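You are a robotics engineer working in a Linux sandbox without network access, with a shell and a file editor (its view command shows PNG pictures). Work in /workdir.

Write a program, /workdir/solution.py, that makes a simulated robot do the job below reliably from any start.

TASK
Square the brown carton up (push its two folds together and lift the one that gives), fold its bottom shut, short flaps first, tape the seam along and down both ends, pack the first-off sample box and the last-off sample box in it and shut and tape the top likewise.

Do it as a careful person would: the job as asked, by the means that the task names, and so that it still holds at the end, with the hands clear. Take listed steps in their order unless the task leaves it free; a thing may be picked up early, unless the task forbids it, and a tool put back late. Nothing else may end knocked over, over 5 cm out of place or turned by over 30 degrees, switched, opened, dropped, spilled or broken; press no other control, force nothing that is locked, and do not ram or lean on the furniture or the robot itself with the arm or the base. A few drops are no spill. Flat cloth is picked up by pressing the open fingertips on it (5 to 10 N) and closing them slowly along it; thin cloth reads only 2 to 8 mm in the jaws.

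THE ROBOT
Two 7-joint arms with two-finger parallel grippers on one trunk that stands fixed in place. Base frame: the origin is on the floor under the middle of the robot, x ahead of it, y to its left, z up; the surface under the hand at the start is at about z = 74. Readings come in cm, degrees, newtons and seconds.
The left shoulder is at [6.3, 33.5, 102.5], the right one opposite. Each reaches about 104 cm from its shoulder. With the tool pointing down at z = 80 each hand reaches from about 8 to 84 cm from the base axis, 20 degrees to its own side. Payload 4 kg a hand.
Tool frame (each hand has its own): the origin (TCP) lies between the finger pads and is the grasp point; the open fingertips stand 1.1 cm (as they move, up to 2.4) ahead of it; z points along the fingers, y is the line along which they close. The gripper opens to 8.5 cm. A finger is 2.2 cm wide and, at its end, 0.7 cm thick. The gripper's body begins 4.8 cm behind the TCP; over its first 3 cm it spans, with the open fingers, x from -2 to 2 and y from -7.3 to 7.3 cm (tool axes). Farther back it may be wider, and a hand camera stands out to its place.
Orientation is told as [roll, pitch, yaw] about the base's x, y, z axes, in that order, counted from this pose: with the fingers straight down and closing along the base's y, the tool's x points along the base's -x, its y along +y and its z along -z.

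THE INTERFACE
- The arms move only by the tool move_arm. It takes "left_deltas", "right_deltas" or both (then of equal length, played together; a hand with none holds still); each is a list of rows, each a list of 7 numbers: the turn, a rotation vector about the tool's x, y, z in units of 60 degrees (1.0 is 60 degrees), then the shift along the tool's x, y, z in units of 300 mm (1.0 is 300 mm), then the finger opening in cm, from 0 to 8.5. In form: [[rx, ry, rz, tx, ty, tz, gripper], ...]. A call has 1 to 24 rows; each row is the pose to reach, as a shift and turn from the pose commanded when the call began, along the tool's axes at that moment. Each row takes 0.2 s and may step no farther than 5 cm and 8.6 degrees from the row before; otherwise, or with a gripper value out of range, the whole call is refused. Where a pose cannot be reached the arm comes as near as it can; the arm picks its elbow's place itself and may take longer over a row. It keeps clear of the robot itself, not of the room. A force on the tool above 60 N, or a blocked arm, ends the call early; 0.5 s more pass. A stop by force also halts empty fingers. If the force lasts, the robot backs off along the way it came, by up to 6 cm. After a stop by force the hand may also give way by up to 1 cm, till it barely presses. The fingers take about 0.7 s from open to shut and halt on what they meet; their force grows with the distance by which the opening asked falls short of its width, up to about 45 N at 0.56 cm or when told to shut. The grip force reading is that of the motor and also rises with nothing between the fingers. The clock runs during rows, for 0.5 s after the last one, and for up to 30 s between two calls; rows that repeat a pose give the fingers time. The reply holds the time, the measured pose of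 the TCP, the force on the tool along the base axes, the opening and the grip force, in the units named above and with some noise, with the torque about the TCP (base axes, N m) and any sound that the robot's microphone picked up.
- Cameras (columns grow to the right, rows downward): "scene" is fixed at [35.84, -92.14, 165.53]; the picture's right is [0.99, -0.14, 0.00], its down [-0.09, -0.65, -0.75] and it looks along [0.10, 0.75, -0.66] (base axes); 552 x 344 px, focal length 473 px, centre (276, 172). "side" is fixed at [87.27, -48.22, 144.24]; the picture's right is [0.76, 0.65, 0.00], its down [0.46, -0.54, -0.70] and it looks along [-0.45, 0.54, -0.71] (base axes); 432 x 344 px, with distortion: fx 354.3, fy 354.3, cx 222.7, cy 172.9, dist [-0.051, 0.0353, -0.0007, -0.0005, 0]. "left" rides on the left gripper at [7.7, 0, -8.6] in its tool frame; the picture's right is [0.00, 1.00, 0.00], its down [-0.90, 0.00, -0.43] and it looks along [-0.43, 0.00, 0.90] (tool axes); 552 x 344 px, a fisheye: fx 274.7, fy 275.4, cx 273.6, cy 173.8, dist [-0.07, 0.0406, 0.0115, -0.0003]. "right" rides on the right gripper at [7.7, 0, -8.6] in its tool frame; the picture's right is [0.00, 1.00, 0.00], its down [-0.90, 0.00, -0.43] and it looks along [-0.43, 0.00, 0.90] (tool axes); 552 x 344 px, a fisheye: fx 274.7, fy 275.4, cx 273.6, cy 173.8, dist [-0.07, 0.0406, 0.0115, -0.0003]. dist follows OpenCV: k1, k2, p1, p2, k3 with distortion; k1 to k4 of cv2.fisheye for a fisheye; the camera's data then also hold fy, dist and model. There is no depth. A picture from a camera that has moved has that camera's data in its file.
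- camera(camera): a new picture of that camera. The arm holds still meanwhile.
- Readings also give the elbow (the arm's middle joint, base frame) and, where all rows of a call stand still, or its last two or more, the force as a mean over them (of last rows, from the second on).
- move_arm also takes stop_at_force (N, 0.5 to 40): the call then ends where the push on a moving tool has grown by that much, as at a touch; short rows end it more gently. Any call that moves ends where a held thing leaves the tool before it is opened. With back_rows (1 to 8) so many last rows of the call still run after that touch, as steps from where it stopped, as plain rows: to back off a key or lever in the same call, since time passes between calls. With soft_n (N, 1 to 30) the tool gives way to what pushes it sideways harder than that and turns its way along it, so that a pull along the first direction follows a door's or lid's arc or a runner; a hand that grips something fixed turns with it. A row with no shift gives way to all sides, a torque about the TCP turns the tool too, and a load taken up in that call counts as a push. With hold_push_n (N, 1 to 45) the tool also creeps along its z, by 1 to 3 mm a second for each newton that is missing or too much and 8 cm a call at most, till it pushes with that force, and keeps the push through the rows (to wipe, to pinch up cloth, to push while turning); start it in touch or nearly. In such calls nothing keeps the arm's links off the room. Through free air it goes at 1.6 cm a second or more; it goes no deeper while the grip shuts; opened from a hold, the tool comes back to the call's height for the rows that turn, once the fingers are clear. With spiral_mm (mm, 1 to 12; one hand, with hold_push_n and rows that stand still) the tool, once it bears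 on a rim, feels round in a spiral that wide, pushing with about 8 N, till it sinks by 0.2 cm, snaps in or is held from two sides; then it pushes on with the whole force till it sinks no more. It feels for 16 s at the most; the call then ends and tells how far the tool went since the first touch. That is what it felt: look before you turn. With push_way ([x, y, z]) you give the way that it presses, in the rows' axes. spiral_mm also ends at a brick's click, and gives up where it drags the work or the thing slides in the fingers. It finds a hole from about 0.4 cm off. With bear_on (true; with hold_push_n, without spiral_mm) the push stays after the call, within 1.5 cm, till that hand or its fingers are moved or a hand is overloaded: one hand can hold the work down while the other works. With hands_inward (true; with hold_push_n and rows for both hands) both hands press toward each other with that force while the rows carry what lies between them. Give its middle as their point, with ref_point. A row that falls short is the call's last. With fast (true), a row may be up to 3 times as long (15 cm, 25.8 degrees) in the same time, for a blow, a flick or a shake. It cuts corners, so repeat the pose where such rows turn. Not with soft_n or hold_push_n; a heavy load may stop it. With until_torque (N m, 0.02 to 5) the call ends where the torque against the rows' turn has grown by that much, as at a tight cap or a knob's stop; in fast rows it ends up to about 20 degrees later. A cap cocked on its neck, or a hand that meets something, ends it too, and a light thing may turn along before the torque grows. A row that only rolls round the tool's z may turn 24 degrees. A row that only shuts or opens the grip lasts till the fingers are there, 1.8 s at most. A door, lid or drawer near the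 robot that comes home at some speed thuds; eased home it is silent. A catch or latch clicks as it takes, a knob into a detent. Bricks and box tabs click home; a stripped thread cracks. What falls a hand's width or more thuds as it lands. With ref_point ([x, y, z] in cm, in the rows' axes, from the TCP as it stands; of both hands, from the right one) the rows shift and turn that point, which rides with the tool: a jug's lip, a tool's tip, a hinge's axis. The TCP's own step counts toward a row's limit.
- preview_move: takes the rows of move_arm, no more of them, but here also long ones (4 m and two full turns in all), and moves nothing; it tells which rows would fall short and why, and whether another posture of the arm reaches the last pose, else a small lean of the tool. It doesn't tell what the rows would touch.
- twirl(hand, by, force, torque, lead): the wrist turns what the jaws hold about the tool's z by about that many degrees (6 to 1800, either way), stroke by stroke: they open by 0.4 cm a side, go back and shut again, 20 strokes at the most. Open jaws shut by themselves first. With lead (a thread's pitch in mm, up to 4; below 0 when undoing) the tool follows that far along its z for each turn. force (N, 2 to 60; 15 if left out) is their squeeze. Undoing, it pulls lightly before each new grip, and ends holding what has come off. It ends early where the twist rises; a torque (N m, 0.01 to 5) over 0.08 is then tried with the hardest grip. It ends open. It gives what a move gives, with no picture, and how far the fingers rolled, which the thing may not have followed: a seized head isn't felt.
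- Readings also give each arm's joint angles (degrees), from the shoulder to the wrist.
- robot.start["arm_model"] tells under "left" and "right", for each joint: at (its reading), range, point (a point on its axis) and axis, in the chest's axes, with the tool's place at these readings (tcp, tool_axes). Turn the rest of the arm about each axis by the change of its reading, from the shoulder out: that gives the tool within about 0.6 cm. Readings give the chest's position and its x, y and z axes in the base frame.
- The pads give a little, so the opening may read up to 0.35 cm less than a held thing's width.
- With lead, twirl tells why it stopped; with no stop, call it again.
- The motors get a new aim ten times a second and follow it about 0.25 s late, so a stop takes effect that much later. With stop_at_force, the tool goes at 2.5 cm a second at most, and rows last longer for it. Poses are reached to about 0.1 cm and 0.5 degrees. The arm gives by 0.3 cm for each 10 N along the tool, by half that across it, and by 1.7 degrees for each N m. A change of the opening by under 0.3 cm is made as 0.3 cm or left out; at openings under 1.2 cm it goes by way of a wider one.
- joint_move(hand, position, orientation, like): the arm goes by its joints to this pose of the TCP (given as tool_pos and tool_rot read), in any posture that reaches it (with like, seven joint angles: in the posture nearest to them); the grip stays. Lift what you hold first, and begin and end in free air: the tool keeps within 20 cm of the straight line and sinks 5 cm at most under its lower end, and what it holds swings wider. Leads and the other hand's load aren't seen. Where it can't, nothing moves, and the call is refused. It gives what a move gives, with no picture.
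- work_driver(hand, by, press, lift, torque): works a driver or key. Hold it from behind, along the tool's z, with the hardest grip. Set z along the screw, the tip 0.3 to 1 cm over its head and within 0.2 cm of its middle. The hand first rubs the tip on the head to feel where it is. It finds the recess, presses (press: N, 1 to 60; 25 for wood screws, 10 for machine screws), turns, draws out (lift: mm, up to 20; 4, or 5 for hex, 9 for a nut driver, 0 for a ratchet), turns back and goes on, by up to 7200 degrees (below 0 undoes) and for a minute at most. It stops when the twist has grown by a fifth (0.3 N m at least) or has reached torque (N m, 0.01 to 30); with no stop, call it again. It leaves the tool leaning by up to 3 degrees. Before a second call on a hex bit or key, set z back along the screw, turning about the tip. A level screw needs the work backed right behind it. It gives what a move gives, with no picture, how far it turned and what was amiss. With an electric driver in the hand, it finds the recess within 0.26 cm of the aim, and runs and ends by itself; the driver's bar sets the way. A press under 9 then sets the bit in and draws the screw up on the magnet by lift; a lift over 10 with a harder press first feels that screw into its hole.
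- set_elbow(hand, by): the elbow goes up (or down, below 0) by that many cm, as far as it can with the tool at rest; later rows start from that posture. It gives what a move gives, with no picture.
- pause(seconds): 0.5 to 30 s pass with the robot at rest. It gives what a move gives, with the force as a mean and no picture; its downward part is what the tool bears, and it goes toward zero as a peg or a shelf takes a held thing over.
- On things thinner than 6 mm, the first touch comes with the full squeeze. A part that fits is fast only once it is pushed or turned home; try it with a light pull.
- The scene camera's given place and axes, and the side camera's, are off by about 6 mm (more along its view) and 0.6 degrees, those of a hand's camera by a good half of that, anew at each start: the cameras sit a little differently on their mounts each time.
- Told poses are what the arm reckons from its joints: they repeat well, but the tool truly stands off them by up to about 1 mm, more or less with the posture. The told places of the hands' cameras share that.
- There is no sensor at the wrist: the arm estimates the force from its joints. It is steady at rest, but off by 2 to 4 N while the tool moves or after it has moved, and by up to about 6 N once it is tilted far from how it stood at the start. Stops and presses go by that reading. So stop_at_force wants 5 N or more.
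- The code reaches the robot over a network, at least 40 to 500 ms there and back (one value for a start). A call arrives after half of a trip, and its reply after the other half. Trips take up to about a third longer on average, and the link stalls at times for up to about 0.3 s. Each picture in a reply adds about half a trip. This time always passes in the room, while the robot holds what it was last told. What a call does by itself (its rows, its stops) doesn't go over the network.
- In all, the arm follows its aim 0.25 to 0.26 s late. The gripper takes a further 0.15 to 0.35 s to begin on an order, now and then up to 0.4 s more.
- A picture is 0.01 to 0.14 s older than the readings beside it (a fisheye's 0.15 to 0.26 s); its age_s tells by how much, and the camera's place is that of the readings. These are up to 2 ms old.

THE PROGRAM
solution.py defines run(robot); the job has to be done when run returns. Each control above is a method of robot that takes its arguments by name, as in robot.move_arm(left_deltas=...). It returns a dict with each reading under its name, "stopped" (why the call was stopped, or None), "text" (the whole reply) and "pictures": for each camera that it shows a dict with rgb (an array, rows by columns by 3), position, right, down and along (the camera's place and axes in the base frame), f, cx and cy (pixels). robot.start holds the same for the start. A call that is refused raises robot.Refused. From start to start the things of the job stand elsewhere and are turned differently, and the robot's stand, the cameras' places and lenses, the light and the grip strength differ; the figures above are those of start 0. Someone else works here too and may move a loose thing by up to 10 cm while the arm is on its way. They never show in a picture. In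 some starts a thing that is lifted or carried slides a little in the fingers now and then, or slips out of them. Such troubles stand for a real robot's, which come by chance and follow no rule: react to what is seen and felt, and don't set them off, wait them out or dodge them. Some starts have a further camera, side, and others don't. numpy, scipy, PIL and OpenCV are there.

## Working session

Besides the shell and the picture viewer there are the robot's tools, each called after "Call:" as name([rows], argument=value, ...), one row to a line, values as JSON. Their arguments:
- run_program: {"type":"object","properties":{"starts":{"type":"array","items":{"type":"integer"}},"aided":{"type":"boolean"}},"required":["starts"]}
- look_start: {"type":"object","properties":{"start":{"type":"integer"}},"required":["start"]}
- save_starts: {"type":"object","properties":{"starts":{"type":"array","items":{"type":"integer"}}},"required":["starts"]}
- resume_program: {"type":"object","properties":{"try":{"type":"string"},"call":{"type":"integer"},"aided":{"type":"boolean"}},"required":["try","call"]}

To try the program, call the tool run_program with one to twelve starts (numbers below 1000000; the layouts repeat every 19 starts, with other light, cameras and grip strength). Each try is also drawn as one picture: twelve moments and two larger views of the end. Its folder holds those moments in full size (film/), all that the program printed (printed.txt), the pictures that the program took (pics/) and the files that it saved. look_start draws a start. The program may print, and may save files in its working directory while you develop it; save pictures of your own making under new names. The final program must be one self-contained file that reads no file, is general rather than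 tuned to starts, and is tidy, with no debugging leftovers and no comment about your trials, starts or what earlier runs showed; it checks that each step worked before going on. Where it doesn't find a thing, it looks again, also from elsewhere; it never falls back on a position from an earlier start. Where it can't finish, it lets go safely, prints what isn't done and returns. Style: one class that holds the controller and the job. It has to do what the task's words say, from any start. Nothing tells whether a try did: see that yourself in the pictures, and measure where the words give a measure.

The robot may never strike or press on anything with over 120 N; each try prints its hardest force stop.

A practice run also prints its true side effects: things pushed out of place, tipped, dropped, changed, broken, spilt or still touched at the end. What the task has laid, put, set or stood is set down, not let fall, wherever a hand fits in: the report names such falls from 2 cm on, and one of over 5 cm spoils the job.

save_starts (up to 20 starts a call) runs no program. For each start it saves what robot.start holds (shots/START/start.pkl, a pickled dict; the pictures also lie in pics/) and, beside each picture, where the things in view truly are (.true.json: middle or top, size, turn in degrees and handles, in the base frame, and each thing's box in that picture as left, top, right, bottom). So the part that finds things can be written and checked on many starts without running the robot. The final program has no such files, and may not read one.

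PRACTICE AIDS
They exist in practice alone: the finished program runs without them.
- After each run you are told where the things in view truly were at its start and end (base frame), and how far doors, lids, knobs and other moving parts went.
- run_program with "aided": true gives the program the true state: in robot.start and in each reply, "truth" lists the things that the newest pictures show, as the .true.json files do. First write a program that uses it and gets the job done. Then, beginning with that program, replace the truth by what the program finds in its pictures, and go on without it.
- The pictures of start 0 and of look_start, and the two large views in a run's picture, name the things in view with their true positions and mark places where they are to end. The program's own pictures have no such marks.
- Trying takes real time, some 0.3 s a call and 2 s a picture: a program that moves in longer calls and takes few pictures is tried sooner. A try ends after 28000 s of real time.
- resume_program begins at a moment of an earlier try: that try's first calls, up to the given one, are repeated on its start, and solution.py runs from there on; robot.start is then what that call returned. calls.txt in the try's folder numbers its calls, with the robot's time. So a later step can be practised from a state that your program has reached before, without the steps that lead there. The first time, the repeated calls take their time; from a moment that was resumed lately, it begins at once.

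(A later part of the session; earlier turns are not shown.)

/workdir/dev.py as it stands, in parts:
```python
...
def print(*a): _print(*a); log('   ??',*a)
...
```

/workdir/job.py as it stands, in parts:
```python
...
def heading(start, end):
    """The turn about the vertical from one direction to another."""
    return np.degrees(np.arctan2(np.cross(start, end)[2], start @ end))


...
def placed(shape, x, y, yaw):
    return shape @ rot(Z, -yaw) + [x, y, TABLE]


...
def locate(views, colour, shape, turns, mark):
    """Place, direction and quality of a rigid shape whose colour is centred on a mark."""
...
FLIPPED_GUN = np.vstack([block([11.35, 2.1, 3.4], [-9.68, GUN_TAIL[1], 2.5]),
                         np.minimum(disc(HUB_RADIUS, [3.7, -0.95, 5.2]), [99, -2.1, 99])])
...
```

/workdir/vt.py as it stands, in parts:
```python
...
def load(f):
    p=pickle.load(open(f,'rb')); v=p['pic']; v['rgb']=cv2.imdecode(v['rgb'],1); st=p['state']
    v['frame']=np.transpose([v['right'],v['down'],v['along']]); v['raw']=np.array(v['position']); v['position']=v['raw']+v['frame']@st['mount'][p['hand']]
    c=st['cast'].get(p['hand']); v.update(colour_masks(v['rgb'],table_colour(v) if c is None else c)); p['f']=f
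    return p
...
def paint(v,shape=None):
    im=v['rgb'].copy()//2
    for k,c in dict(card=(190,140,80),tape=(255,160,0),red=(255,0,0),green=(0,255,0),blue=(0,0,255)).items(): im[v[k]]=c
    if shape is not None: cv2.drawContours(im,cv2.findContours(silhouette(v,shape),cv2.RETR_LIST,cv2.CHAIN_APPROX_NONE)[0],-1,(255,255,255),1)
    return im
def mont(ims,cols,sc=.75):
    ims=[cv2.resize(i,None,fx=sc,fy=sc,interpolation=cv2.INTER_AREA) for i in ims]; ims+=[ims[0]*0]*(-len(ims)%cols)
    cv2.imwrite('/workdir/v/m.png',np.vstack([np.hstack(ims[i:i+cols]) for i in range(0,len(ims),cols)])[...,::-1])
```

```bash
cd /workdir; sed -n 860,1310p job.py
```

```text
            along = LONG + 2 * WIDE * cos(angle) - 0.3 + max(0, -1.5 * cos(angle) / sin(angle))
            return over_fold(along + out, 2 * WIDE * sin(angle) - 0.76 - press)

        if self.stance == 'flat':
            self.swing(left=[left(-12, 14), left(-11, 0)], right=[right(25.5, 14), right(25.5, 0)])
            self.approach(left=left(-12, 2), right=right(25.5, 2))
            self.go(left=[left(-12, -0.05), left(-9.6, -0.05)],
                    right=[right(25.5, 0.15), right(23.5, 0.15)], step=1)
            self.stance = 'lying'
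            self.go(left=[left(-9.4, -0.05), left(-7.3, -0.05)],
                    right=[right(23.3, 2), right(21.2, 2)], step=0.3, hold=2)
            self.go(left=left(-9.4, 0.05), right=right(23, 3), step=0.5)
            self.go(left=[left(-9.4, 0.05)] * 4 + [left(-9.9, 0.15, 30)],
                    right=[arc(angle, -0.6, 0.5, -6) for angle in (20, 30, 40, 50)]
                    + [arc(angle, 0, 1.5, 0) for angle in (60, 70, 80, 90)], step=1.5)
            self.go(right=[arc(angle, 0.5, 1.5, 0) for angle in (75, 60, 45, 30)]
                    + [right(24, 8, 0), right(24, 13, 0)], step=3)
            start = 30
        else:
            self.swing(left=[left(-12, 16, 30), left(-11, 0, 30)])
            self.approach(left=[left(-11, 2, 30), left(-11, 0.15, 30), left(-9.9, 0.15, 30)])
            start = self.corner - 9
        self.swing(right=[shifted(on_fold(start, 0, 1.5), 7 * Z), on_fold(start), on_fold(130)])
        self.go(right=[on_fold(start, 0, 1.5)] + [on_fold(angle) for angle in np.linspace(start, 90, 5)]
                + [on_fold(90, 0.8)], step=1.5)
        self.go(left=[left(-10.8, 2, 30), left(-11.5, 8, 30), left(-15, 20, 30), left(-28, 22, 20)])
        self.go(right=[on_fold(angle, 0.6) for angle in (100, 110, 120, 127, 132)], step=1)
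        self.pause(7)
        self.go(right=[on_fold(angle, -1.5) for angle in (130, 110, 100, 90, 80)]
                + [over_fold(17, 22)], step=2)
        self.at = base
        self.find_carton()

    # ---- Turning the carton ----

    def tumble(self, stance, sense, lean, offset):
        """Squeezes the end walls and gives the carton a quarter turn about its length.

        With sense 1 the upper side comes towards the robot. The hands begin leaning that way
        by lean, and hold the walls at offset from their middles.
        """
        u, middle, twist = self.u, self.middle, heading(self.u, -Y)
        before, after = MIDDLE[self.stance], MIDDLE[stance]
        open_end = TALL + FLAP if self.stance == 'lying' and stance == 'inverted' else after

        def pose(hand, part, lift, clear=-0.35, back=0):
            up = rot(u, lean) @ Z
            tool = axes(-SIDE[hand] * u * cos(32) - up * sin(32), up)
            edge = offset + SIDE[hand] * (LONG + CARD + clear) * u
            point, _, gap = tips_at(edge - 1.1 * tool[:, 0], tool, 6.0)
            turn = rot(Z, twist * part) @ rot(u, sense * 90 * part - back)
            height = before * cos(90 * part) + open_end * sin(90 * part) + lift
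            centre = self.at + (self.fold_spot - self.at) * part + height * Z
            return centre + turn @ point, turn @ tool, gap

        def both(*poses):
            return {hand: [pose(hand, *args) for args in poses] for hand in HANDS}

        carry = [(part, 1.5) for part in np.linspace(0, 1, 7)]
        self.swing(**both((0, 9, 5), (0, 0), *carry))
        if sense > 0:
            self.raise_elbows()
        self.approach(**both((0, 0, 2.5), (0, 0, 0.6)))
        self.go(**both((0, 0)), step=0.3, hold=1)
        self.stance = stance
        self.go(**both(*carry), step=2, turn=6)
        self.go(**both((1, -0.1), (1, -0.1), (1, 0, 0.5), (1, 1, 3)), step=0.8)
        # Leaning back first keeps the wrists from turning inside out as they rise.
        back = max(0, lean + sense * 90 + 5)
        self.go(**both((1, 2, 3, back), (1, 12, 6, back)))
        self.at, self.u = self.fold_spot, -Y
        self.find_carton()

    def swivel(self, spot, way):
        """Squeezes the end walls from above and moves the carton to a spot, with u along way."""
        if np.linalg.norm(self.at - spot) < 1.5 and self.u @ way > cos(4):
            return
        at, u, twist, height = self.at, self.u, heading(self.u, way), self.rim[2] - TABLE - 3

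        def pose(hand, part, lift, clear=-0.3):
            out = SIDE[hand] * rot(Z, twist * part) @ u
            lean = 4 if hand == 'left' else 18
            tool = axes(-Z * cos(lean) - out * sin(lean), -SIDE[hand] * out)
            edge = at + (spot - at) * part + (LONG + CARD + clear) * out + (height + lift) * Z
            return tips_at(edge - 1.1 * SIDE[hand] * tool[:, 0], tool, 6.0)

        def both(*poses):
            return {hand: [pose(hand, *args) for args in poses] for hand in HANDS}

        carry = [(part, 0.5) for part in np.linspace(0, 1, 10)]
        self.swing(**both((0, 11, 2), (0, 0), *carry[::3]))
        self.approach(**both((0, 0, 2), (0, 0, 0.6)))
        self.go(**both((0, 0)), step=0.3)
        self.go(**both(*carry), turn=6)
        self.go(**both((1, 0), (1, 0), (1, 0, 0.5), (1, 0, 2)), step=1)
        self.go(**both((1, 11, 2)))
        self.at, self.u = spot, way
        self.find_carton()

    def stand_inverted(self):
        self.tumble('inverted', -1, 20, 1.5 * Z)

    def lay_over(self):
        self.bottom_shut = True
        self.swivel(self.fold_spot, -Y)
        self.tumble('lying', 1, -70, 0 * Z)

    def stand_upright(self):
        self.tumble('upright', 1, -55, 2 * self.n)

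    # ---- Folding the flaps ----

    @staticmethod
    def on_flap(crease, out, angle, reach, lean, gap):
        """Fingertips on the outer face of a flap that is folded in by an angle."""
        tool = axes(-Z * cos(lean) - out * sin(lean), out)
        along, normal = Z * cos(angle) - out * sin(angle), out * cos(angle) + Z * sin(angle)
        edge = 1.1 * np.clip(5 * tool[:, 0] @ normal, -1, 1) * tool[:, 0]
        return tips_at(crease + reach * along + CARD * normal + edge, tool, gap)

    def fold_short_flaps(self):
        """Folds both short flaps in at once and holds them till their creases have set."""
        def both(*angles):
            return {hand: [self.on_flap(self.rim + SIDE[hand] * LONG * self.u - CARD * Z,
                                        SIDE[hand] * self.u, angle, 4.5, 20, 0.0)
                           for angle in angles] for hand in HANDS}

        deepest = 111 if self.stance == 'upright' else 118
        self.swing(**{hand: shifted(path[0], 5 * Z) for hand, path in both(-25).items()})
        self.approach(**both(-25))
        self.go(**both(0, 15, 30, 45, 60, 75, 90, 100, deepest), step=1.5)
        self.pause(7)
        self.go(**both(100, 90, 75, 60, 45), step=2)
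        self.find_carton()

    def fold_long_flaps(self):
        """While the left hand holds the short flaps down, the right one rolls the near long flap
        over them by its edge. The left hand then folds the far one."""
        rim, u, n = self.rim, self.u, self.n
        pinch = axes(-u * sin(62) - Z * cos(62), Z)

        def near(angle, gap=0.0, back=0.0):
            turn = rot(-u, angle)
            grip = 9.6 * u - CARD / 2 * n + 5 * Z - back * pinch[:, 2]
            return rim - WIDE * n + turn @ grip, turn @ pinch, gap

        def far(angle):
            return self.on_flap(rim + WIDE * n, n, angle, 5, 0, 8.5)

        def above(height, across=2.8):
            return tips_at(rim + across * n + height * Z, axes(-Z, n), 8.5)

        start = min(self.flaps[3], 50) if self.flaps[3] > 10 else 0
        self.swing(left=[above(10), far(0)],
                   right=[shifted(near(start, 3, 6), 4 * Z), near(start), near(72)])
        self.approach(left=above(5), right=near(start, 3, 5))
        self.go(left=above(-0.7), step=1.5)
        self.approach(right=near(start, 3))
        self.grip('right', 'flap', 0.0, CARD / 2)
        self.go(right=[near(angle) for angle in np.linspace(start, 50, 6)], turn=5)
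        self.go(left=[above(9), above(9, 10.5), far(-15)], step=3)
        self.go(left=[far(angle) for angle in (0, 15, 30, 45, 60, 75, 90, 94)],
                right=[near(angle) for angle in (50, 50, 50, 50, 56, 62, 67, 72)], step=1.5)
        self.pause(8)
        self.go(left=[far(angle) for angle in (75, 60, 45)] + [above(9, 4)],
                right=[near(angle) for angle in (62, 52, 45)], step=2)
        del self.held['right']
        self.set_gap('right', 2.0, 2)
        self.go(right=[near(45, 2, 5), shifted(near(45, 2, 8), 5 * Z)], step=2)
        self.find_carton()

    # ---- Taping ----

    def hold_seam(self):
        """The left fingers close both long flaps and hold them, one on either side of the seam."""
        tool = axes(-Z * cos(15) - self.u * sin(15), self.u)

        def pose(angle, lift=0.0):
            gap = 2 * (WIDE - 5.2 * sin(angle) - CARD * cos(angle))
            height = 5.2 * cos(angle) + CARD * sin(angle) + 0.28 + lift
            return tips_at(self.rim + 3 * self.u + height * Z, tool, gap)

        self.swing(left=[pose(38, 5), pose(90)])
        self.go(left=[pose(angle) for angle in (38, 45, 52, 60, 68, 76, 83, 90)] + [pose(90, -0.8)],
                step=0.5)

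    def hold_side(self):
        """The left fingers move out of the gun's way and press the carton to the table."""
        tool = axes(-Z * cos(20) + self.n * sin(20), -self.n)

        def pose(lift, across=-5):
            return tips_at(self.rim + across * self.n + (0.9 + lift) * Z, tool, 8.5)

        self.go(left=shifted(self.aim['left'], 4 * Z), step=1)
        self.go(left=shifted(self.aim['left'], 2 * Z - 8 * self.n))
        self.swing(left=[pose(5, -7), pose(0)])
        self.go(left=[pose(1.5), pose(0.3)], step=1.2, hold=1)
        free = self.force('left')
        self.press('left', -Z, 14, lambda: (self.force('left') - free)[2], 0.04, 2.0)

    @staticmethod
    def over_gun(gun, height, gap, grip=GUN_GRIP):
        at, along, _ = gun
        lie = np.column_stack([along, np.cross(Z, along), Z])
        return at + lie @ grip + (GUN_HEIGHT + height) * Z, axes(-Z, along), gap

    @staticmethod
    def hoisting(pitch, height, aside=0.0, gap=0.0):
        """The hand at the right of the carton, with the gun's nose to the right and pitched down."""
        tool = axes(-Z * cos(pitch) + Y * sin(pitch), -Y * cos(pitch) - Z * sin(pitch))
        return np.array([43, -25 - aside, TABLE + height]), tool, gap

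    def hoist_path(self, length=19.5, gap=0.0):
        """From lying to hanging, for a gun that reaches a length beyond the fingers."""
        return [self.hoisting(pitch, length * sin(pitch) + 3.7 * cos(pitch) + 1.5, 0, gap)
                for pitch in range(0, 91, 15)]

    def gun_pose(self, along, height, lean, across=0.0):
        """The hand's pose with the gun's roller at a place by the seam and its handle leaning back."""
        down = self.u * sin(lean) - Z * cos(lean)
        lie = np.column_stack([down, np.cross(self.n, down), self.n])
        roller = self.rim + along * self.u + across * self.n + height * Z
        return roller - lie @ self.roller, axes(-self.n, down), 0.0

    def gun_place(self, at_end=False):
        """Where the gun belongs: where it was found, but meanwhile clear of the work."""
        at, along, _ = self.gun_home or self.gun
        return at if at_end or at[1] < -41 else np.array([at[0], -46, TABLE]), along, False

    def gun_lies(self, place, slack=3):
        at, along, flipped = self.gun
        return np.linalg.norm(at - place[0]) < slack and along @ place[1] > cos(15) and flipped == place[2]

    def look_at_gun(self):
        if not self.find_gun(self.see('right')):
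            raise RuntimeError('the tape gun is not where it was')

    def take_gun(self):
        """Grips the gun's handle: next to the roll, or lightly at its end if it is upside down."""
        for _ in range(TRIES):
            gun = self.gun
            self.rise(19, ['right'])
            self.swing(right=[self.over_gun(gun, 16, 4.6), self.over_gun(gun, 0, 4.6)])
            self.look_at_gun()
            if self.gun_lies(gun):
                gun = self.gun
                self.approach(right=self.over_gun(gun, 6, 4.6))
                self.look_at_gun()
                if self.gun_lies(gun, 1):
                    break
        else:
            raise RuntimeError('the tape gun does not stay in place')
        self.gun_home = self.gun_home or gun
        grip = GUN_TAIL if gun[2] else GUN_GRIP
        self.approach(right=[self.over_gun(gun, height, 4.6, grip) for height in (6, 0)])
        self.grip('right', 'tape gun', 1.8 if gun[2] else 0.0, 1.95)
        self.hub, self.roller = self.find_hub(), GUN_ROLLER - GUN_GRIP
        self.go(right=shifted(self.aim['right'], 1.5 * Z), step=0.5)

    def skim(self, *path):
        """Carries the gun just over the table to the first pose of a path, and on along it."""
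        self.go(right=self.best_swing('right', list(path))[1][1::2] + list(path), step=3, turn=6)

    def lay_gun(self, place):
        if self.aim['right'][1][2, 2] > -0.9:
            self.go(right=[self.hoisting(90, 36), self.hoisting(90, 27)] + self.hoist_path()[-2::-1],
                    step=3, turn=6)
        self.skim(self.over_gun(place, 1.5, 0.0))
        self.set_down('right', self.over_gun(place, -0.05, 0.0), 4.6)
        self.go(right=self.over_gun(place, 16, 4.6))
        self.look_at_gun()

    def turn_gun_over(self):
        """Stands the gun on its nose and lays it down on its other side. It turns in the fingers."""
        self.take_gun()
        down = [self.hoisting(pitch, 27.5 * cos(angle) + GUN_HEIGHT * sin(angle), 27.5 * sin(angle), 1.8)
                for angle, pitch in ((0, 100), (15, 100), (30, 85), (45, 65), (60, 45), (75, 25), (88, 5))]
        self.skim(*self.hoist_path(27.5, 1.8))
        self.go(right=down, step=1.5, turn=4)
        self.set_down('right', shifted(down[-1], -Z), 4.6)
        self.go(right=shifted(self.aim['right'], 14 * Z))
        self.look_around()

    def move_gun(self, at_end=False):
        if self.gun[2]:
            self.turn_gun_over()
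        if self.gun[2]:
            raise RuntimeError('the tape gun is still upside down')
        self.take_gun()
        self.lay_gun(self.gun_place(at_end))

    def tape(self):
        """Runs one strip up the left end, along the seam and down the right end, and cuts it.

        On the end walls the roller is driven in past the touch, so that the fingers give a
        little and keep it pressed on.
        """
        def stroke(*poses, step=0.6, turn=4):
            self.go(right=[self.gun_pose(*pose) for pose in poses], step=step, turn=turn)

        def twist():
            return np.array(self.now['right_moment']) @ self.n

        def bear(pose, way, force, load, give):
            """Presses the roller on; where it then is tells how the gun sits in the hand."""
            self.press('right', way, force, load, give, 1.8)
            point, tool, _ = self.gun_pose(*pose)
            self.roller = self.roller + (point - self.aim['right'][0]) @ tool * [1, -1, -1]

        def bear_down(pose):
            bear(pose, -Z, 10, lambda: self.force('right')[2] - weight, 0.04)

        if not self.gun_lies(self.gun_place()):
            self.move_gun()
        self.swivel(self.tape_spot, rot(Z, 210) @ X)
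        self.stand_by('right')
        self.hold_seam()
        self.take_gun()
        self.skim(*self.hoist_path(), self.hoisting(90, self.rim[2] - TABLE + 23))
        stroke((-12, 4, -5, 6), (-13.5, 3, -5), step=3, turn=6)
        slide = self.find_hub() - self.hub
        if np.linalg.norm(slide) > 0.9:
            raise RuntimeError('the tape gun has slid in the fingers')
        self.roller = self.roller + slide * [1, -1, -1.7]
        stroke((-13, -4, -5), (-13, -4, -5), step=2)
        weight, slack = self.force('right')[2], twist()
        stroke((-11.7, -4, -5), step=0.4)
        bear((-11.35, -4, -5), self.u, 2.5, lambda: (twist() - slack) / 0.18, 0.14)
        stroke((-10.35, -4, -5), step=0.2)
        stroke((-9.95, 0, -5), (-9.95, 0.7, -5), step=0.4)
        for _ in range(TRIES):
            stroke((-9.6, 1.05, -5), step=0.2)
            if twist() - slack < 0.45:
                break
            self.roller = self.roller + 0.3 * X
        else:
            raise RuntimeError('the roller does not come over the edge')
        stroke((-8, 1.05, -5), step=0.4)
        bear_down((-8, 1.05, -5))
        stroke((-5, 1.05, -2))
        self.hold_side()
        stroke((-2, 1.05, 3))
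        bear_down((-2, 1.05, 3))
        stroke((2, 1.05, 8))
        bear_down((2, 1.05, 8))
        stroke((9, 1.05, 8), (10.2, 1, 5), (10.8, 0.5, 0), (11, 0, -8),
               (10.9, -0.6, -18), (10.8, -0.9, -35), (10.7, -1.2, -54))
        stroke((10.1, -1.2, -54), (9.5, -4.2, -54), step=0.3)
        stroke((9.7, -4.2, -50), (10, -4.2, -46), (10.3, -4.2, -42), (10.9, -4.2, -38), turn=2)
        stroke((14, -4.2, -35), (16, 3, -20), step=2)
        self.go(left=shifted(self.aim['left'], 8 * Z - 4 * self.n))
        stroke((14, 4, -5, 12), step=3, turn=6)
        self.lay_gun(self.gun_place(self.stance == 'upright'))
        self.find_carton()

    def is_taped(self):
        """Whether the last pictures show shut flaps, and tape on the seam and down both ends."""
        rim, u, n = self.rim, self.u, self.n
        return (min(self.flaps[2:]) > 75
                and shows_tape(self.views, rim + 2 * CARD * Z, u, np.arange(-9, 9.1, 0.5), n)
                and all(shows_tape([view], rim + SIDE[hand] * (LONG + CARD) * u, -Z,
                                   np.arange(1, 3.1, 0.25), n) for hand, view in zip(HANDS, self.views)))

    # ---- The job ----

    def let_go(self):
        """Sets down what the hands hold and draws them back."""
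        for hand in reversed(HANDS):
            self.resync(hand)
            name = self.held.get(hand, [None])[0]
            if name == 'tape gun':
                if self.aim[hand][0][1] > -22:
                    self.go(right=shifted(self.aim[hand], 8 * Z), step=1)
                self.lay_gun(self.gun_place())
            elif name in NAMES.values():
                self.set_down(hand, shifted(self.aim[hand], (TABLE + 2 - self.aim[hand][0][2]) * Z), 8.5)
            else:
                self.held.pop(hand, None)
                self.set_gap(hand, max(self.aim[hand][2], 2.0))
            with suppress(RuntimeError):
                self.go(step=1, **{hand: shifted(self.aim[hand], 2 * Z - 4 * self.aim[hand][1][:, 2])})
        self.rise(28)

    def attempt(self, name, action, done):
        """Does a step till the pictures show that it is done. After a mishap it looks afresh."""
        upset = False
        for _ in range(TRIES):
            try:
                if upset:
                    self.let_go()
                    if self.stance != 'flat':
                        self.find_carton()
                    self.look_around()
                    upset = False
                if not done():
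                    action()
                if done():
                    return True
                print(f'The pictures do not show this as done yet: {name}.')
            except (RuntimeError, self.robot.Refused) as mishap:
                print(f'While trying to {name}: {mishap}.')
                upset = True
        return False

    def steps(self):
        def shutting(end):
            return [(f'fold the short {end} flaps', self.fold_short_flaps, lambda: min(self.flaps[:2]) > 45),
                    (f'fold the long {end} flaps', self.fold_long_flaps, lambda: min(self.flaps[2:]) > 28),
                    (f'tape the {end}', self.tape, self.is_taped)]

        def packing(colour):
            return f'pack the {NAMES[colour]}', lambda: self.pack(colour), lambda: self.is_packed(colour)

        def standing(stance):
            return lambda: self.stance == stance and self.corner > 72

        gun_aside = 'lay the tape gun aside', self.move_gun, lambda: self.gun_lies(self.gun_place())
        return [
            ('find the things', self.survey, lambda: self.park_line is not None),
            ('move the boxes out of the way', self.park_boxes, lambda: all(map(self.is_parked, NAMES))),
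            gun_aside,
            ('square the carton up', self.square, standing('lying')),
            ('stand it on its top flaps', self.stand_inverted, standing('inverted')),
            *shutting('bottom'),
            gun_aside,
            ('lay the carton over', self.lay_over, standing('lying')),
            ('stand it on its bottom', self.stand_upright, standing('upright')),
            packing('green'),
            packing('blue'),
            *shutting('top'),
            ('put the tape gun back', lambda: self.move_gun(True),
             lambda: self.gun_lies(self.gun_place(True)))]

    def run(self):
        steps = self.steps()
        while steps and self.attempt(*steps[0]):
            del steps[0]
        if not steps:
            print('The carton is packed and taped.')
            return
        try:
            self.let_go()
        except (RuntimeError, self.robot.Refused) as mishap:
            print(f'While letting go: {mishap}.')
        print('Not done: ' + '; '.join(step[0] for step in steps) + '.')


def run(robot):
    Job(robot).run()
```

```bash
cd /workdir; cat dev.py; cat vt.py; cat t3.py; cat L.sh sm.sh; ls runs/036_start8
```

```text
import pickle, sys, base64, traceback, time
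_LOG=[]
def log(*a):
    if not _LOG: _LOG.append(open('log.txt','w'))
    _LOG[0].write(' '.join(map(str,a))+'\n'); _LOG[0].flush()
LOC={'front bottom flap':(0,-5.05,-7),'front top flap':(0,5.05,-7),'back bottom flap':(0,-5.05,7),'back top flap':(0,5.05,7),
 'left bottom flap':(-10,-4.7,0),'left top flap':(-10,4.7,0),'right bottom flap':(10,-4.7,0),'right top flap':(10,4.7,0),'right wall':(10,0,-7),'back wall':(10,0,7),'left wall':(-10,0,7)}
fm=lambda v,n=1:','.join('%.*f'%(n,x) for x in v)
class Spy:
    def __init__(s,robot,job,n):
        s.r=robot; s.job=job; s.n=n; s.start=robot.start; s.Refused=robot.Refused; s.T={}; s.cur={}; s.up(robot.start)
    def dog(s):
        if s.n>1500: raise KeyboardInterrupt('watchdog')
    def up(s,r):
        s.cur={t['name']:t for t in r.get('truth',[])}
        for n in('red tape gun','first-off sample box','last-off sample box','leaflet'):
            if n in s.cur and n in s.T:
                a,b=s.T[n],s.cur[n]; d=np.linalg.norm(np.subtract(a['centre'],b['centre']))
                if (d>.4 or abs(a['tilt']-b['tilt'])>3) and (b['centre'][2]<78 or n=='leaflet') and (a['centre'][2]<78 or b['tilt']>3 or n=='leaflet'): log('   @@',s.n,n,a['centre'],a['yaw'],'->',b['centre'],b['yaw'],b['tilt'])
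        s.T.update(s.cur)
    def who(s):
        f=sys._getframe(2); out=[]
        while f:
            n=f.f_code.co_name
            if n not in('play','go','swing','set_gap','rise','pause','picture','stroke','approach','see','see_from','grip','set_down','<listcomp>','<dictcomp>','<lambda>'): return '%s:%d'%(n[:12],f.f_lineno)
            f=f.f_back
    def angs(s):
        T=s.cur; c=T.get('brown carton')
        if not c: return ''
        g=lambda n:('%.0f'%T['brown carton '+n]['now'] if 'brown carton '+n in T else '-')
        w=[T['brown carton '+n]['now'] for n in('right wall','left wall') if 'brown carton '+n in T]+[180-T['brown carton '+n]['now'] for n in('back wall',) if 'brown carton '+n in T]
        return '|C %s y%.0f t%s W%s B%s T%s'%(fm(c['centre']),c['yaw'],c['tilt'],'%.0f'%w[0] if w else '-',*[','.join(g(n+' '+e+' flap') for n in('left','right','front','back')) for e in('bottom','top')])
    def move_arm(s,**k):
        s.dog(); r=s.r.move_arm(**k); s.n+=1; s.up(r); w=s.who()
        hs=[h for h in HANDS if h+'_deltas' in k]
        log(s.n,w,'t%.0f'%r['t'],*['|%s %s F%s g%.2f M%.2f'%(h[0],fm(r[h+'_tool_pos']),fm(r[h+'_contact_force'],0),r[h+'_finger_gap'],np.array(r[h+'_moment'])@s.job.n) for h in hs],s.angs(),'||',*[h[0]+' '+fm(r[h+'_joint angles'],0) for h in hs],*(['|||G',fm(s.cur['red tape gun']['centre']),s.cur['red tape gun']['yaw'],s.cur['red tape gun']['tilt']] if 'red tape gun' in s.cur and s.job.held.get('right',[''])[0]=='tape gun' else []))
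        ex=[l for l in r['text'].split('\n') if l and not l.startswith(('t:','stops so far','left_','right_','chest','left joints allow','right joints allow'))]
        if ex: log('   >>',s.n,w,' / '.join(ex)[:260])
        for h in hs:
            q=np.array(r[h+'_joint angles']); lim=s.job.arms[h]['range']
            if min((q-lim[:,0]).min(),(lim[:,1]-q).min())<3 or abs(q[4])>120: log('   !q',s.n,w,h,fm(q,0))
        return r
    def pause(s,**k):
        s.dog(); r=s.r.pause(**k); s.n+=1; s.up(r); return r
    def set_elbow(s,**k):
        s.dog(); e=s.job.now[k['hand']+'_elbow']; r=s.r.set_elbow(**k); s.n+=1; s.up(r); log(s.n,'set_elbow',k['hand'],fm(e),'->',fm(r[k['hand']+'_elbow']),fm(r[k['hand']+'_joint angles'],0)); return r
    def joint_move(s,**k):
        s.dog(); r=s.r.joint_move(**k); s.n+=1; s.up(r); log(s.n,'joint_move',k['hand'],fm(r[k['hand']+'_joint angles'],0)); return r
    def camera(s,camera):
        s.dog(); r=s.r.camera(camera=camera); s.n+=1; s.up(r); j=s.job; p=dict(r['pictures'][camera])
        p['rgb']=cv2.imencode('.png',p['rgb'])[1]
        pickle.dump(dict(pic=p,truth=dict(s.T),seen=list(s.cur),who=s.who(),hand=camera,now={k:v for k,v in j.now.items() if k not in('pictures','truth')},state=j.state()),open('p%03d_%s.pkl'%(s.n,camera),'wb'))
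        return r
class Dev(Job):
    def __init__(s,robot):
        st=pickle.loads(base64.b64decode(STATE[min(STATE,key=lambda t:abs(t-robot.start.get('t',0)))])) if STATE else None
        s.saved=st; spy=Spy(robot,s,st['calls'] if st else 0); Job.__init__(s,spy)
        if st:
            for k in('gun','gun_home'):
                if st['state'][k] and len(st['state'][k])==2: st['state'][k]=(*st['state'][k],False)
        if st: s.__dict__.update(st['state']); spy.T={**st['T'],**spy.T}
    def arm_models(s): return s.saved['state']['arms'] if s.saved else Job.arm_models(s)
    def state(s): return {k:v for k,v in s.__dict__.items() if k not in('robot','now','saved','views')}
    def carton_error(s):
        T=s.robot.cur
        if s.stance=='flat':
            if 'brown carton' not in T: return ''
            c=T['brown carton']; u=rot(Z,c['yaw'])@X; o=np.array(c['centre'])+7*u
        else:
            A=[l for n,l in LOC.items() if 'brown carton '+n in T]; P=[T['brown carton '+n]['pivot'] for n in LOC if 'brown carton '+n in T]
            if len(A)<4: return ''
            A=np.array(A,float); P=np.array(P); M=Rotation.align_vectors(P-P.mean(0),A-A.mean(0))[0].as_matrix(); o=P.mean(0)-M@A.mean(0); u=unit(M[:,0]*[1,1,0])
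        return 'err %s %.1f'%(fm((s.at-o)[:2],2),heading(u,s.u))
    def thing_error(s,n,at,way,m):
        t=s.robot.cur.get(n)
        return 'err %s %.1f tilt %d'%(fm((at-t['centre'])[:2],2),(heading(rot(Z,t['yaw'])@X,way)+m/2)%m-m/2,t['tilt']) if t else ''
    def find_carton(s):
        Job.find_carton(s); log('   #carton',s.robot.n,s.stance,fm(s.at[:2]),'%.0f'%heading(X,s.u),'W%.0f'%s.corner,fm(s.flaps,0),'q%.2f'%Q[0],s.carton_error())
    def find_box(s,c,v):
        r=Job.find_box(s,c,v); b=s.boxes.get(c); log('   #box',s.robot.n,c,r,*([fm(b[0][:2]),b[2],s.thing_error(NAMES[c],b[0],b[1],180)] if r else [])); return r
    def find_gun(s,v):
        r=Job.find_gun(s,v); log('   #gun',s.robot.n,r,'q%.2f'%Q[0],*([fm(s.gun[0][:2]),s.gun[2],s.thing_error('red tape gun',*s.gun[:2],360)] if r else [])); return r
    def find_hub(s):
        h=Job.find_hub(s); t=s.robot.cur.get('red tape gun'); p,R=s.pose('right')
        log('   #hub',s.robot.n,fm(h,2),'q%.2f'%Q[0],s.now['right_grasp_force'],fm(R.T@(t['centre']-p)) if t else ''); return h
    def survey(s):
        Job.survey(s); log('   #survey',fm(s.fold_spot[:2]),fm(s.tape_spot[:2]),s.park_line,fm(s.mount['left'],2),fm(s.mount['right'],2))
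    def run(s):
        steps=s.steps()
        def keep(i): pickle.dump(dict(step=i,calls=s.robot.n,state=s.state(),T=s.robot.T,t=s.now['t']),open('state%d.pk'%i,'wb'))
        try:
            if s.saved and s.saved['step'] is None: return EXP(s)
            if s.saved and s.stance!='flat': s.find_carton()
            for i in range(s.saved['step'] if s.saved else 0,min(len(steps),LAST+1)):
                keep(i); log('==',i,steps[i][0],'call',s.robot.n,time.strftime('%T'))
                if not s.attempt(*steps[i]): log('== GAVE UP'); return s.let_go()
            keep(i+1); log('== end call',s.robot.n)
        except BaseException: log('== FAIL',traceback.format_exc()[-700:])
Q=[0]; _fit=fit
def fit(*a):
    r=_fit(*a); Q[0]=r[1]; return r
_print=print
def print(*a): _print(*a); log('   ??',*a)
def run(robot): Dev(robot).run()
import time,sys,pickle,glob
exec(open('/workdir/job.py').read())
def load(f):
    p=pickle.load(open(f,'rb')); v=p['pic']; v['rgb']=cv2.imdecode(v['rgb'],1); st=p['state']
    v['frame']=np.transpose([v['right'],v['down'],v['along']]); v['raw']=np.array(v['position']); v['position']=v['raw']+v['frame']@st['mount'][p['hand']]
    c=st['cast'].get(p['hand']); v.update(colour_masks(v['rgb'],table_colour(v) if c is None else c)); p['f']=f
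    return p
def pics(run): return [load(f) for f in sorted(glob.glob('/workdir/runs/%s/p[0-9]*.pkl'%run))]
def paint(v,shape=None):
    im=v['rgb'].copy()//2
    for k,c in dict(card=(190,140,80),tape=(255,160,0),red=(255,0,0),green=(0,255,0),blue=(0,0,255)).items(): im[v[k]]=c
    if shape is not None: cv2.drawContours(im,cv2.findContours(silhouette(v,shape),cv2.RETR_LIST,cv2.CHAIN_APPROX_NONE)[0],-1,(255,255,255),1)
    return im
def mont(ims,cols,sc=.75):
    ims=[cv2.resize(i,None,fx=sc,fy=sc,interpolation=cv2.INTER_AREA) for i in ims]; ims+=[ims[0]*0]*(-len(ims)%cols)
    cv2.imwrite('/workdir/v/m.png',np.vstack([np.hstack(ims[i:i+cols]) for i in range(0,len(ims),cols)])[...,::-1])
exec(open('vt.py').read())
class R: start=pickle.load(open('shots/0/start.pkl','rb'))
j=Job(R); j.now=dict(R.start)
def at(q):
    j.now['right_joint angles']=np.array(q,float); p,T,_,_=j.forward('right',np.array(q,float)); j.aim['right']=(p,T,0)
down=[j.hoisting(pitch, 27.5 * cos(a) + GUN_HEIGHT * sin(a), 27.5 * sin(a), 1.8) for a, pitch in ((0, 100), (15, 100), (30, 85), (45, 65), (60, 45), (75, 25), (88, 5))]
for q in([-26,43,6,95,-6,43,47],[-51,46,-48,113,49,45,-16],[-41,33,-16,128,23,22,11]):
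    at(q); print([round(j.leeway('right',j.hoist_path()[:k])) for k in range(1,8)],round(j.leeway('right',j.hoist_path()+[j.hoisting(90,40)])),[round(j.leeway('right',j.hoist_path(27.5)+down[:k])) for k in range(8)])
for k in (290,298,306):
    p=load('runs/034_start8/p%d_right.pkl'%k); t=p['truth']['red tape gun']; t0=time.time(); print(j.find_gun([p['pic']]),j.gun[0]-t['centre'],heading(X,j.gun[1]),t['yaw'],j.gun[2],time.time()-t0)
L () 
{ 
    awk -v a=$2 -v b=$3 '($1>=a && $1<=b) || ($1==">>" && $2>=a && $2<=b)' runs/$1/log.txt | sed -e 's/ B[-0-9,]* T[-0-9,]*//; s/ M[-0-9.]*//g' | cut -c1-${4:-170}
}
J () 
{ 
    awk -v a=$2 -v b=$3 '$1>=a && $1<=b' runs/$1/log.txt | grep "|$4\|elbow" | python3 -c "
import sys,re
h='$4'
for l in sys.stdin:
    m=re.search(r'\|'+h+r' (\S+)',l); q=re.search(r'\|\|.*\b'+h+r' (\S+)',l)
    print(*l.split()[:2],m and m.group(1),q and q.group(1))
"
}
#!/bin/bash
# summary of a batch: sm.sh 031
for d in runs/$1_*; do echo "--- ${d#runs/}"; grep -E '@@|>>|#roller|Error|^ *(raise|assert)|not done|^== end|\?\?' $d/log.txt | grep -v 'heard: rip[, rip]*$' | grep -v 'heard: snap$' | sed -e 's/; the commanded pose is now the measured one//; s/(1 is at the shoulder)//; s/, approached as far as the arm can//; s/rip[, ]*/r/g; s/^ *//' | cut -c1-${2:-150} | head -${3:-14}; echo "   flips: $(grep -c "!q" $d/log.txt)"; done
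calls.txt
film
film.png
log.txt
p294_left.pkl
p295_right.pkl
p299_left.pkl
p300_right.pkl
p303_left.pkl
p304_right.pkl
p307_left.pkl
p308_right.pkl
p312_left.pkl
p313_right.pkl
p316_left.pkl
p317_right.pkl
p320_left.pkl
p321_right.pkl
pics
printed.txt
solution.py
```

```bash
cd /workdir; cut -c1-190 runs/036_start8/log.txt | head -60; cat > t4.py <<'E'
exec(open('vt.py').read())
ps=[load('runs/036_start8/p%s.pkl'%k) for k in ('303_left','304_right','307_left','308_right','313_right','317_right')]
t=ps[-1]['truth']['red tape gun']; print(t)
vs=[p['pic'] for p in ps[:4]]
at,al,q=locate(vs,'red',FLIPPED_GUN,range(0,360,10),[-9.7,1.8,3]); print(at,heading(X,al),q)
for p in ps:
    print(locate([p['pic']],'red',FLIPPED_GUN,range(0,360,10),[-9.7,1.8,3]), p['truth']['red tape gun']['centre'])
mont([paint(p['pic'],placed(FLIPPED_GUN,*at[:2],heading(X,al))) for p in ps],2,.9)
E
python3 t4.py
```

```text
291 view_carton:583 t685 |l 50.3,10.4,110.1 F-0,-0,-2 g8.53 M0.00 |r 34.5,-12.1,110.1 F0,0,-0 g8.53 M0.21 |C 38.5,5.5,86.1 y-150 t90 W90 B87,87,52,52 T0,-0,0,1 || l -5,36,-53,60,17,95,-96 r 
292 joint_move right -86,-42,-59,98,-48,102,-102
   #carton 295 inverted 42.2,-0.9 -150 W90 88,89,54,54 q0.96 err 0.06,-0.19 -0.6
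296 look_around:533 t693 |l 45.0,29.9,108.9 F0,-1,-2 g8.53 M0.19 |r 45.0,-30.0,109.1 F-2,-0,-1 g8.53 M0.43 |C 38.5,5.5,86.1 y-150 t90 W90 B87,87,52,52 T0,-0,0,1 || l -31,16,-47,85,11,84,-106
297 joint_move right 58,21,77,88,-20,88,-71
301 look_around:533 t706 |l 45.0,5.9,108.9 F-1,-0,-0 g8.53 M0.05 |r 45.0,-56.0,109.0 F-2,-0,-0 g8.53 M0.44 |C 38.5,5.5,86.1 y-150 t90 W90 B87,87,52,52 T0,-0,0,1 || l 8,29,-47,69,21,90,-141 r
   #box 304 green True 44.3,28.8 False err 0.10,-0.17 4.8 tilt 0
   #box 304 blue True 57.5,28.8 False err 0.08,-0.17 -5.7 tilt 0
   #gun 304 False q0.52
305 look_around:533 t719 |l 37.9,30.0,108.9 F-1,-0,-1 g8.53 M0.27 |r 38.0,-30.0,109.0 F-1,0,0 g8.53 M0.30 |C 38.5,5.5,86.1 y-150 t90 W90 B87,87,52,52 T0,-0,0,1 || l -35,3,-42,96,2,81,-97 r 9
309 look_around:533 t724 |l 38.0,6.0,109.0 F-1,1,-1 g8.53 M0.19 |r 38.0,-56.0,109.0 F-1,-1,-1 g8.53 M0.34 |C 38.5,5.5,86.1 y-150 t90 W90 B87,87,52,52 T0,-0,0,1 || l 5,22,-52,80,17,86,-146 r 
310 joint_move right -1,13,46,87,-10,84,-44
   #box 313 green True 44.3,28.8 False err 0.12,-0.17 -1.3 tilt 0
   #box 313 blue True 57.7,28.9 False err 0.27,-0.07 -1.7 tilt 0
   #gun 313 False q0.51
314 look_around:533 t743 |l 52.9,29.9,109.0 F-1,0,-1 g8.53 M0.10 |r 52.9,-30.1,109.1 F-3,-4,-1 g8.53 M0.81 |C 38.5,5.5,86.1 y-150 t90 W90 B87,87,52,52 T0,-0,0,1 || l -24,28,-47,70,20,90,-110
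318 look_around:533 t748 |l 53.0,6.1,109.0 F-0,0,-0 g8.53 M0.06 |r 52.9,-56.1,109.0 F-1,0,-0 g8.53 M0.44 |C 38.5,5.5,86.1 y-150 t90 W90 B87,87,52,52 T0,-0,0,1 || l 11,38,-45,53,26,97,-136 r 
   #box 321 green True 44.1,28.7 False err -0.08,-0.31 4.5 tilt 0
   #box 321 blue True 57.5,29.0 False err 0.09,-0.03 -1.4 tilt 0
   #gun 321 False q0.36
== FAIL Traceback (most recent call last):
  File "solution.py", line 1401, in run
    if s.saved and s.saved['step'] is None: return EXP(s)
                                                   ~~~^^^
  File "solution.py", line 1417, in EXP
    s.find_carton(); s.look_around()
                     ~~~~~~~~~~~~~^^
  File "solution.py", line 539, in look_around
    raise RuntimeError('the carton, a sample box or the tape gun is not to be seen')
RuntimeError: the carton, a sample box or the tape gun is not to be seen

{'name': 'red tape gun', 'centre': [37.3, -22.4, 78.9], 'size': [30.7, 12.5, 5.8], 'yaw': -60.0, 'tilt': 90, 'foot_top_z': [67.6, 90.3], 'handles': [[32.6, -14.3, 77.2]]}
[30.99309315 -6.67351439 74.        ] 118.5194750863689 0.542016806722689
(array([ 42.73915495, -37.67978661,  74.        ]), array([ 0.30542742, -0.95221536,  0.        ]), np.float64(0.7589928057553957)) [37.3, -22.4, 78.9]
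(array([29.58717025, -3.12671868, 74.        ]), array([-0.47527373,  0.87983799,  0.        ]), np.float64(0.34582623509369675)) [37.3, -22.4, 78.9]
(None, None, 0.0) [37.3, -22.4, 78.9]
(array([30.41746726, -6.37516706, 74.        ]), array([-0.49478847,  0.86901345,  0.        ]), np.float64(0.6599702380952381)) [37.3, -22.4, 78.9]
(array([ 44.07942744, -17.49098383,  74.        ]), array([ 0.958593  , -0.28477966,  0.        ]), np.float64(0.5462328767123288)) [37.3, -22.4, 78.9]
(array([33.9614958 , -6.34602777, 74.        ]), array([-0.08563136,  0.99632689,  0.        ]), np.float64(0.6114592658907789)) [37.3, -22.4, 78.9]
```

View /workdir/v/m.png

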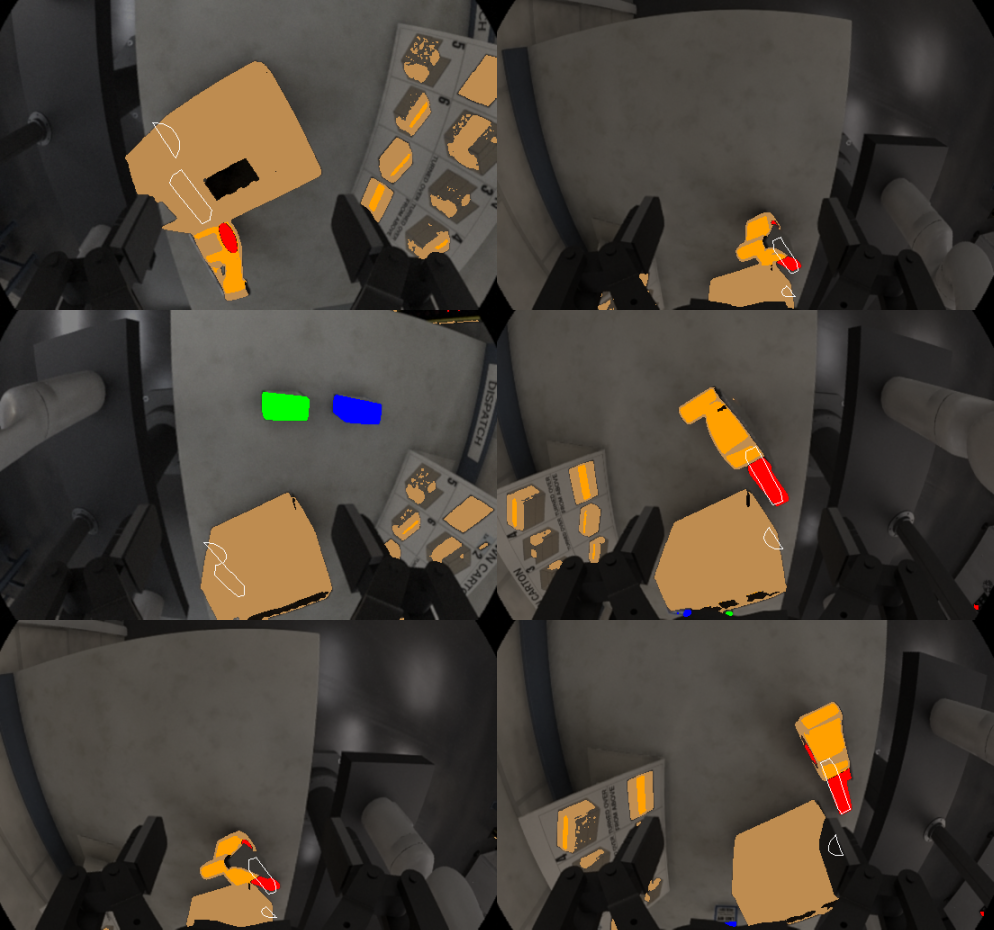

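```bash
cd /workdir; grep -n "" runs/034_start8/log.txt | awk -F: '{print}' | sed -n '/^[0-9]*:27[0-9] /,/^[0-9]*:30[0-9] /p' | cut -c1-230 | head -40; sed -n 285,296p runs/034_start8/calls.txt | cut -c1-120; sed -n 285,296p runs/036_start8/calls.txt | cut -c1-120
```

```text
227:270 take_gun:1083 t649 |r 43.5,-45.8,79.2 F-2,-1,-4 g2.21 M0.15 |C 39.0,5.6,86.1 y-149 t90 W90 B90,90,90,90 T0,-0,-0,2 || r -51,46,-48,113,49,45,-16
228:   @@ 271 red tape gun [47.4, -43.3, 78.3] 11.0 -> [43.8, -49.9, 76.7] 49.0 176
229:271 take_gun:1084 t651 |r 43.7,-45.8,95.8 F-0,-2,-1 g0.00 M0.24 |C 39.0,5.6,86.1 y-149 t90 W90 B90,90,88,88 T0,-0,-0,2 || r -61,32,-65,101,31,68,-2
230:   >> 271 take_gun:1084 heard: thud / stopped in row 8 (right hand): the held thing left the tool; the commanded pose is now the measured one
231:   ?? While trying to tape the bottom: the tape gun is not in the fingers.
232:272 let_go:1169 t653 |r 43.7,-45.8,95.8 F-0,-2,-1 g2.00 M0.24 |C 39.0,5.6,86.1 y-149 t90 W90 B90,90,88,88 T0,-0,-0,2 || r -61,32,-65,101,31,68,-2
233:273 let_go:1170 t655 |r 43.6,-45.8,101.8 F-2,-2,-1 g2.00 M0.61 |C 39.0,5.6,86.1 y-149 t90 W90 B90,90,88,88 T0,-0,-0,2 || r -63,28,-67,94,26,76,3
234:274 let_go:1169 t657 |l 39.6,-2.5,94.0 F-1,-0,6 g3.41 M0.16 |C 39.0,5.6,86.1 y-149 t90 W90 B90,90,88,88 T0,-0,-0,2 || l 17,54,-80,89,66,92,49
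235:275 let_go:1170 t659 |l 38.7,-3.0,99.6 F-1,0,-1 g3.69 M0.03 |C 38.8,5.5,86.1 y-149 t90 W90 B87,87,52,52 T0,-0,0,2 || l 18,50,-82,84,62,98,52
236:276 let_go:1171 t660 |l 38.7,-3.0,101.7 F-1,-0,-1 g3.69 M0.09 |C 38.8,5.5,86.1 y-149 t90 W90 B87,87,52,52 T0,-0,0,2 || l 18,48,-83,81,60,99,54
237:277 view_carton:561 t661 |l 38.7,-3.0,104.9 F-0,-0,-0 g3.69 M0.06 |r 43.6,-45.7,105.1 F0,0,-1 g2.00 M0.14 |C 38.8,5.5,86.1 y-149 t90 W90 B87,87,52,52 T0,-0,0,2 || l 19,46,-83,77,59,103,57 r -64,26,-69,89,25,82,4
238:278 view_carton:561 t667 |l 50.2,10.1,109.6 F-0,-1,0 g8.48 M0.01 |r 34.8,-11.9,110.0 F-0,-2,0 g8.53 M0.45 |C 38.8,5.5,86.1 y-149 t90 W90 B87,87,52,52 T0,-0,0,2 || l -3,34,-49,62,15,93,-86 r -40,-0,-70,98,-5,72,-155
239:279 view_carton:561 t668 |l 50.7,10.7,109.8 F-0,1,0 g8.48 M-0.03 |r 34.8,-11.9,110.0 F-0,-2,0 g8.53 M0.46 |C 38.8,5.5,86.1 y-149 t90 W90 B87,87,52,52 T0,-0,0,2 || l -3,34,-47,60,13,94,-93 r -40,-0,-70,98,-5,72,-155
240:   #carton 282 inverted 42.5,-0.8 -150 W90 88,91,54,54 q0.97 err 0.07,-0.14 -0.3
241:   @@ 283 red tape gun [43.4, -49.7, 76.7] 49.0 -> [42.9, -49.4, 76.7] 48.0 175
242:283 look_around:511 t675 |l 45.1,30.0,108.7 F0,0,-1 g8.48 M0.02 |r 44.9,-30.0,109.0 F-0,-2,0 g8.53 M0.34 |C 38.8,5.5,86.1 y-149 t90 W90 B87,87,52,52 T0,-0,0,2 || l -26,15,-39,85,9,83,-104 r -43,24,-71,85,22,87,-117
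243:287 look_around:511 t680 |l 44.9,6.1,108.7 F-0,-1,-0 g8.48 M0.21 |r 45.0,-55.9,109.0 F-2,0,0 g8.53 M0.35 |C 38.8,5.5,86.1 y-149 t90 W90 B87,87,52,52 T0,-0,0,2 || l 11,28,-41,70,17,89,-139 r -68,34,-70,74,31,93,-86
244:   #box 290 green True 44.3,28.6 False err 0.06,-0.38 0.5 tilt 0
245:   #box 290 blue True 57.5,28.9 False err 0.12,-0.14 -3.5 tilt 0
246:   #gun 290 False q0.30
247:   @@ 291 red tape gun [42.7, -49.3, 76.7] 48.0 -> [42.3, -49.2, 76.7] 47.0 175
248:291 look_around:511 t692 |l 38.0,29.9,108.7 F0,-0,-1 g8.48 M-0.07 |r 38.0,-29.9,109.0 F-2,1,0 g8.53 M0.50 |C 38.8,5.5,86.1 y-149 t90 W90 B87,87,52,52 T0,-0,0,2 || l -28,3,-36,96,2,81,-97 r -64,12,-82,96,12,83,-110
249:295 look_around:511 t697 |l 38.1,6.1,108.7 F-0,-1,-1 g8.48 M0.03 |r 37.9,-55.9,109.0 F-2,0,-0 g8.53 M0.48 |C 38.8,5.5,86.1 y-149 t90 W90 B87,87,52,52 T0,-0,0,2 || l 8,20,-46,81,14,85,-144 r -85,28,-78,84,27,89,-82
250:   #box 298 green True 44.3,28.9 False err 0.12,-0.07 0.8 tilt 0
251:   #box 298 blue True 57.5,28.9 False err 0.08,-0.13 -4.2 tilt 0
252:   #gun 298 False q0.27
253:   @@ 299 red tape gun [42.2, -49.2, 76.7] 47.0 -> [41.8, -49.0, 76.7] 46.0 176
254:299 look_around:511 t710 |l 53.0,29.9,108.7 F-1,1,-1 g8.48 M0.02 |r 52.9,-30.2,109.0 F0,0,-1 g8.53 M0.21 |C 38.8,5.5,86.1 y-149 t90 W90 B87,87,52,52 T0,-0,0,2 || l -20,27,-41,70,18,89,-108 r -30,34,-65,70,30,93,-118
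255:303 look_around:511 t715 |l 53.0,6.1,108.7 F-2,-0,-0 g8.48 M0.26 |r 53.0,-56.0,109.0 F-1,-2,1 g8.53 M0.46 |C 38.8,5.5,86.1 y-149 t90 W90 B87,87,52,52 T0,-0,0,2 || l 13,38,-39,53,22,96,-133 r -52,41,-64,57,37,100,-88
285 676.5 s camera
286 676.9 s camera
287 679.8 s move_arm
288 681.1 s pause
289 681.3 s camera
290 681.8 s camera
291 692.4 s move_arm
292 693.7 s pause
293 693.9 s camera
294 694.4 s camera
295 697.4 s move_arm
296 698.6 s pause
285 676.1 s camera
286 676.5 s camera
287 679.6 s move_arm
288 680.9 s pause
289 681.1 s camera
290 681.6 s camera
291 685.4 s move_arm
292 686.5 s joint_move
293 687.7 s pause
294 687.9 s camera
295 688.3 s camera
296 693.2 s move_arm
```

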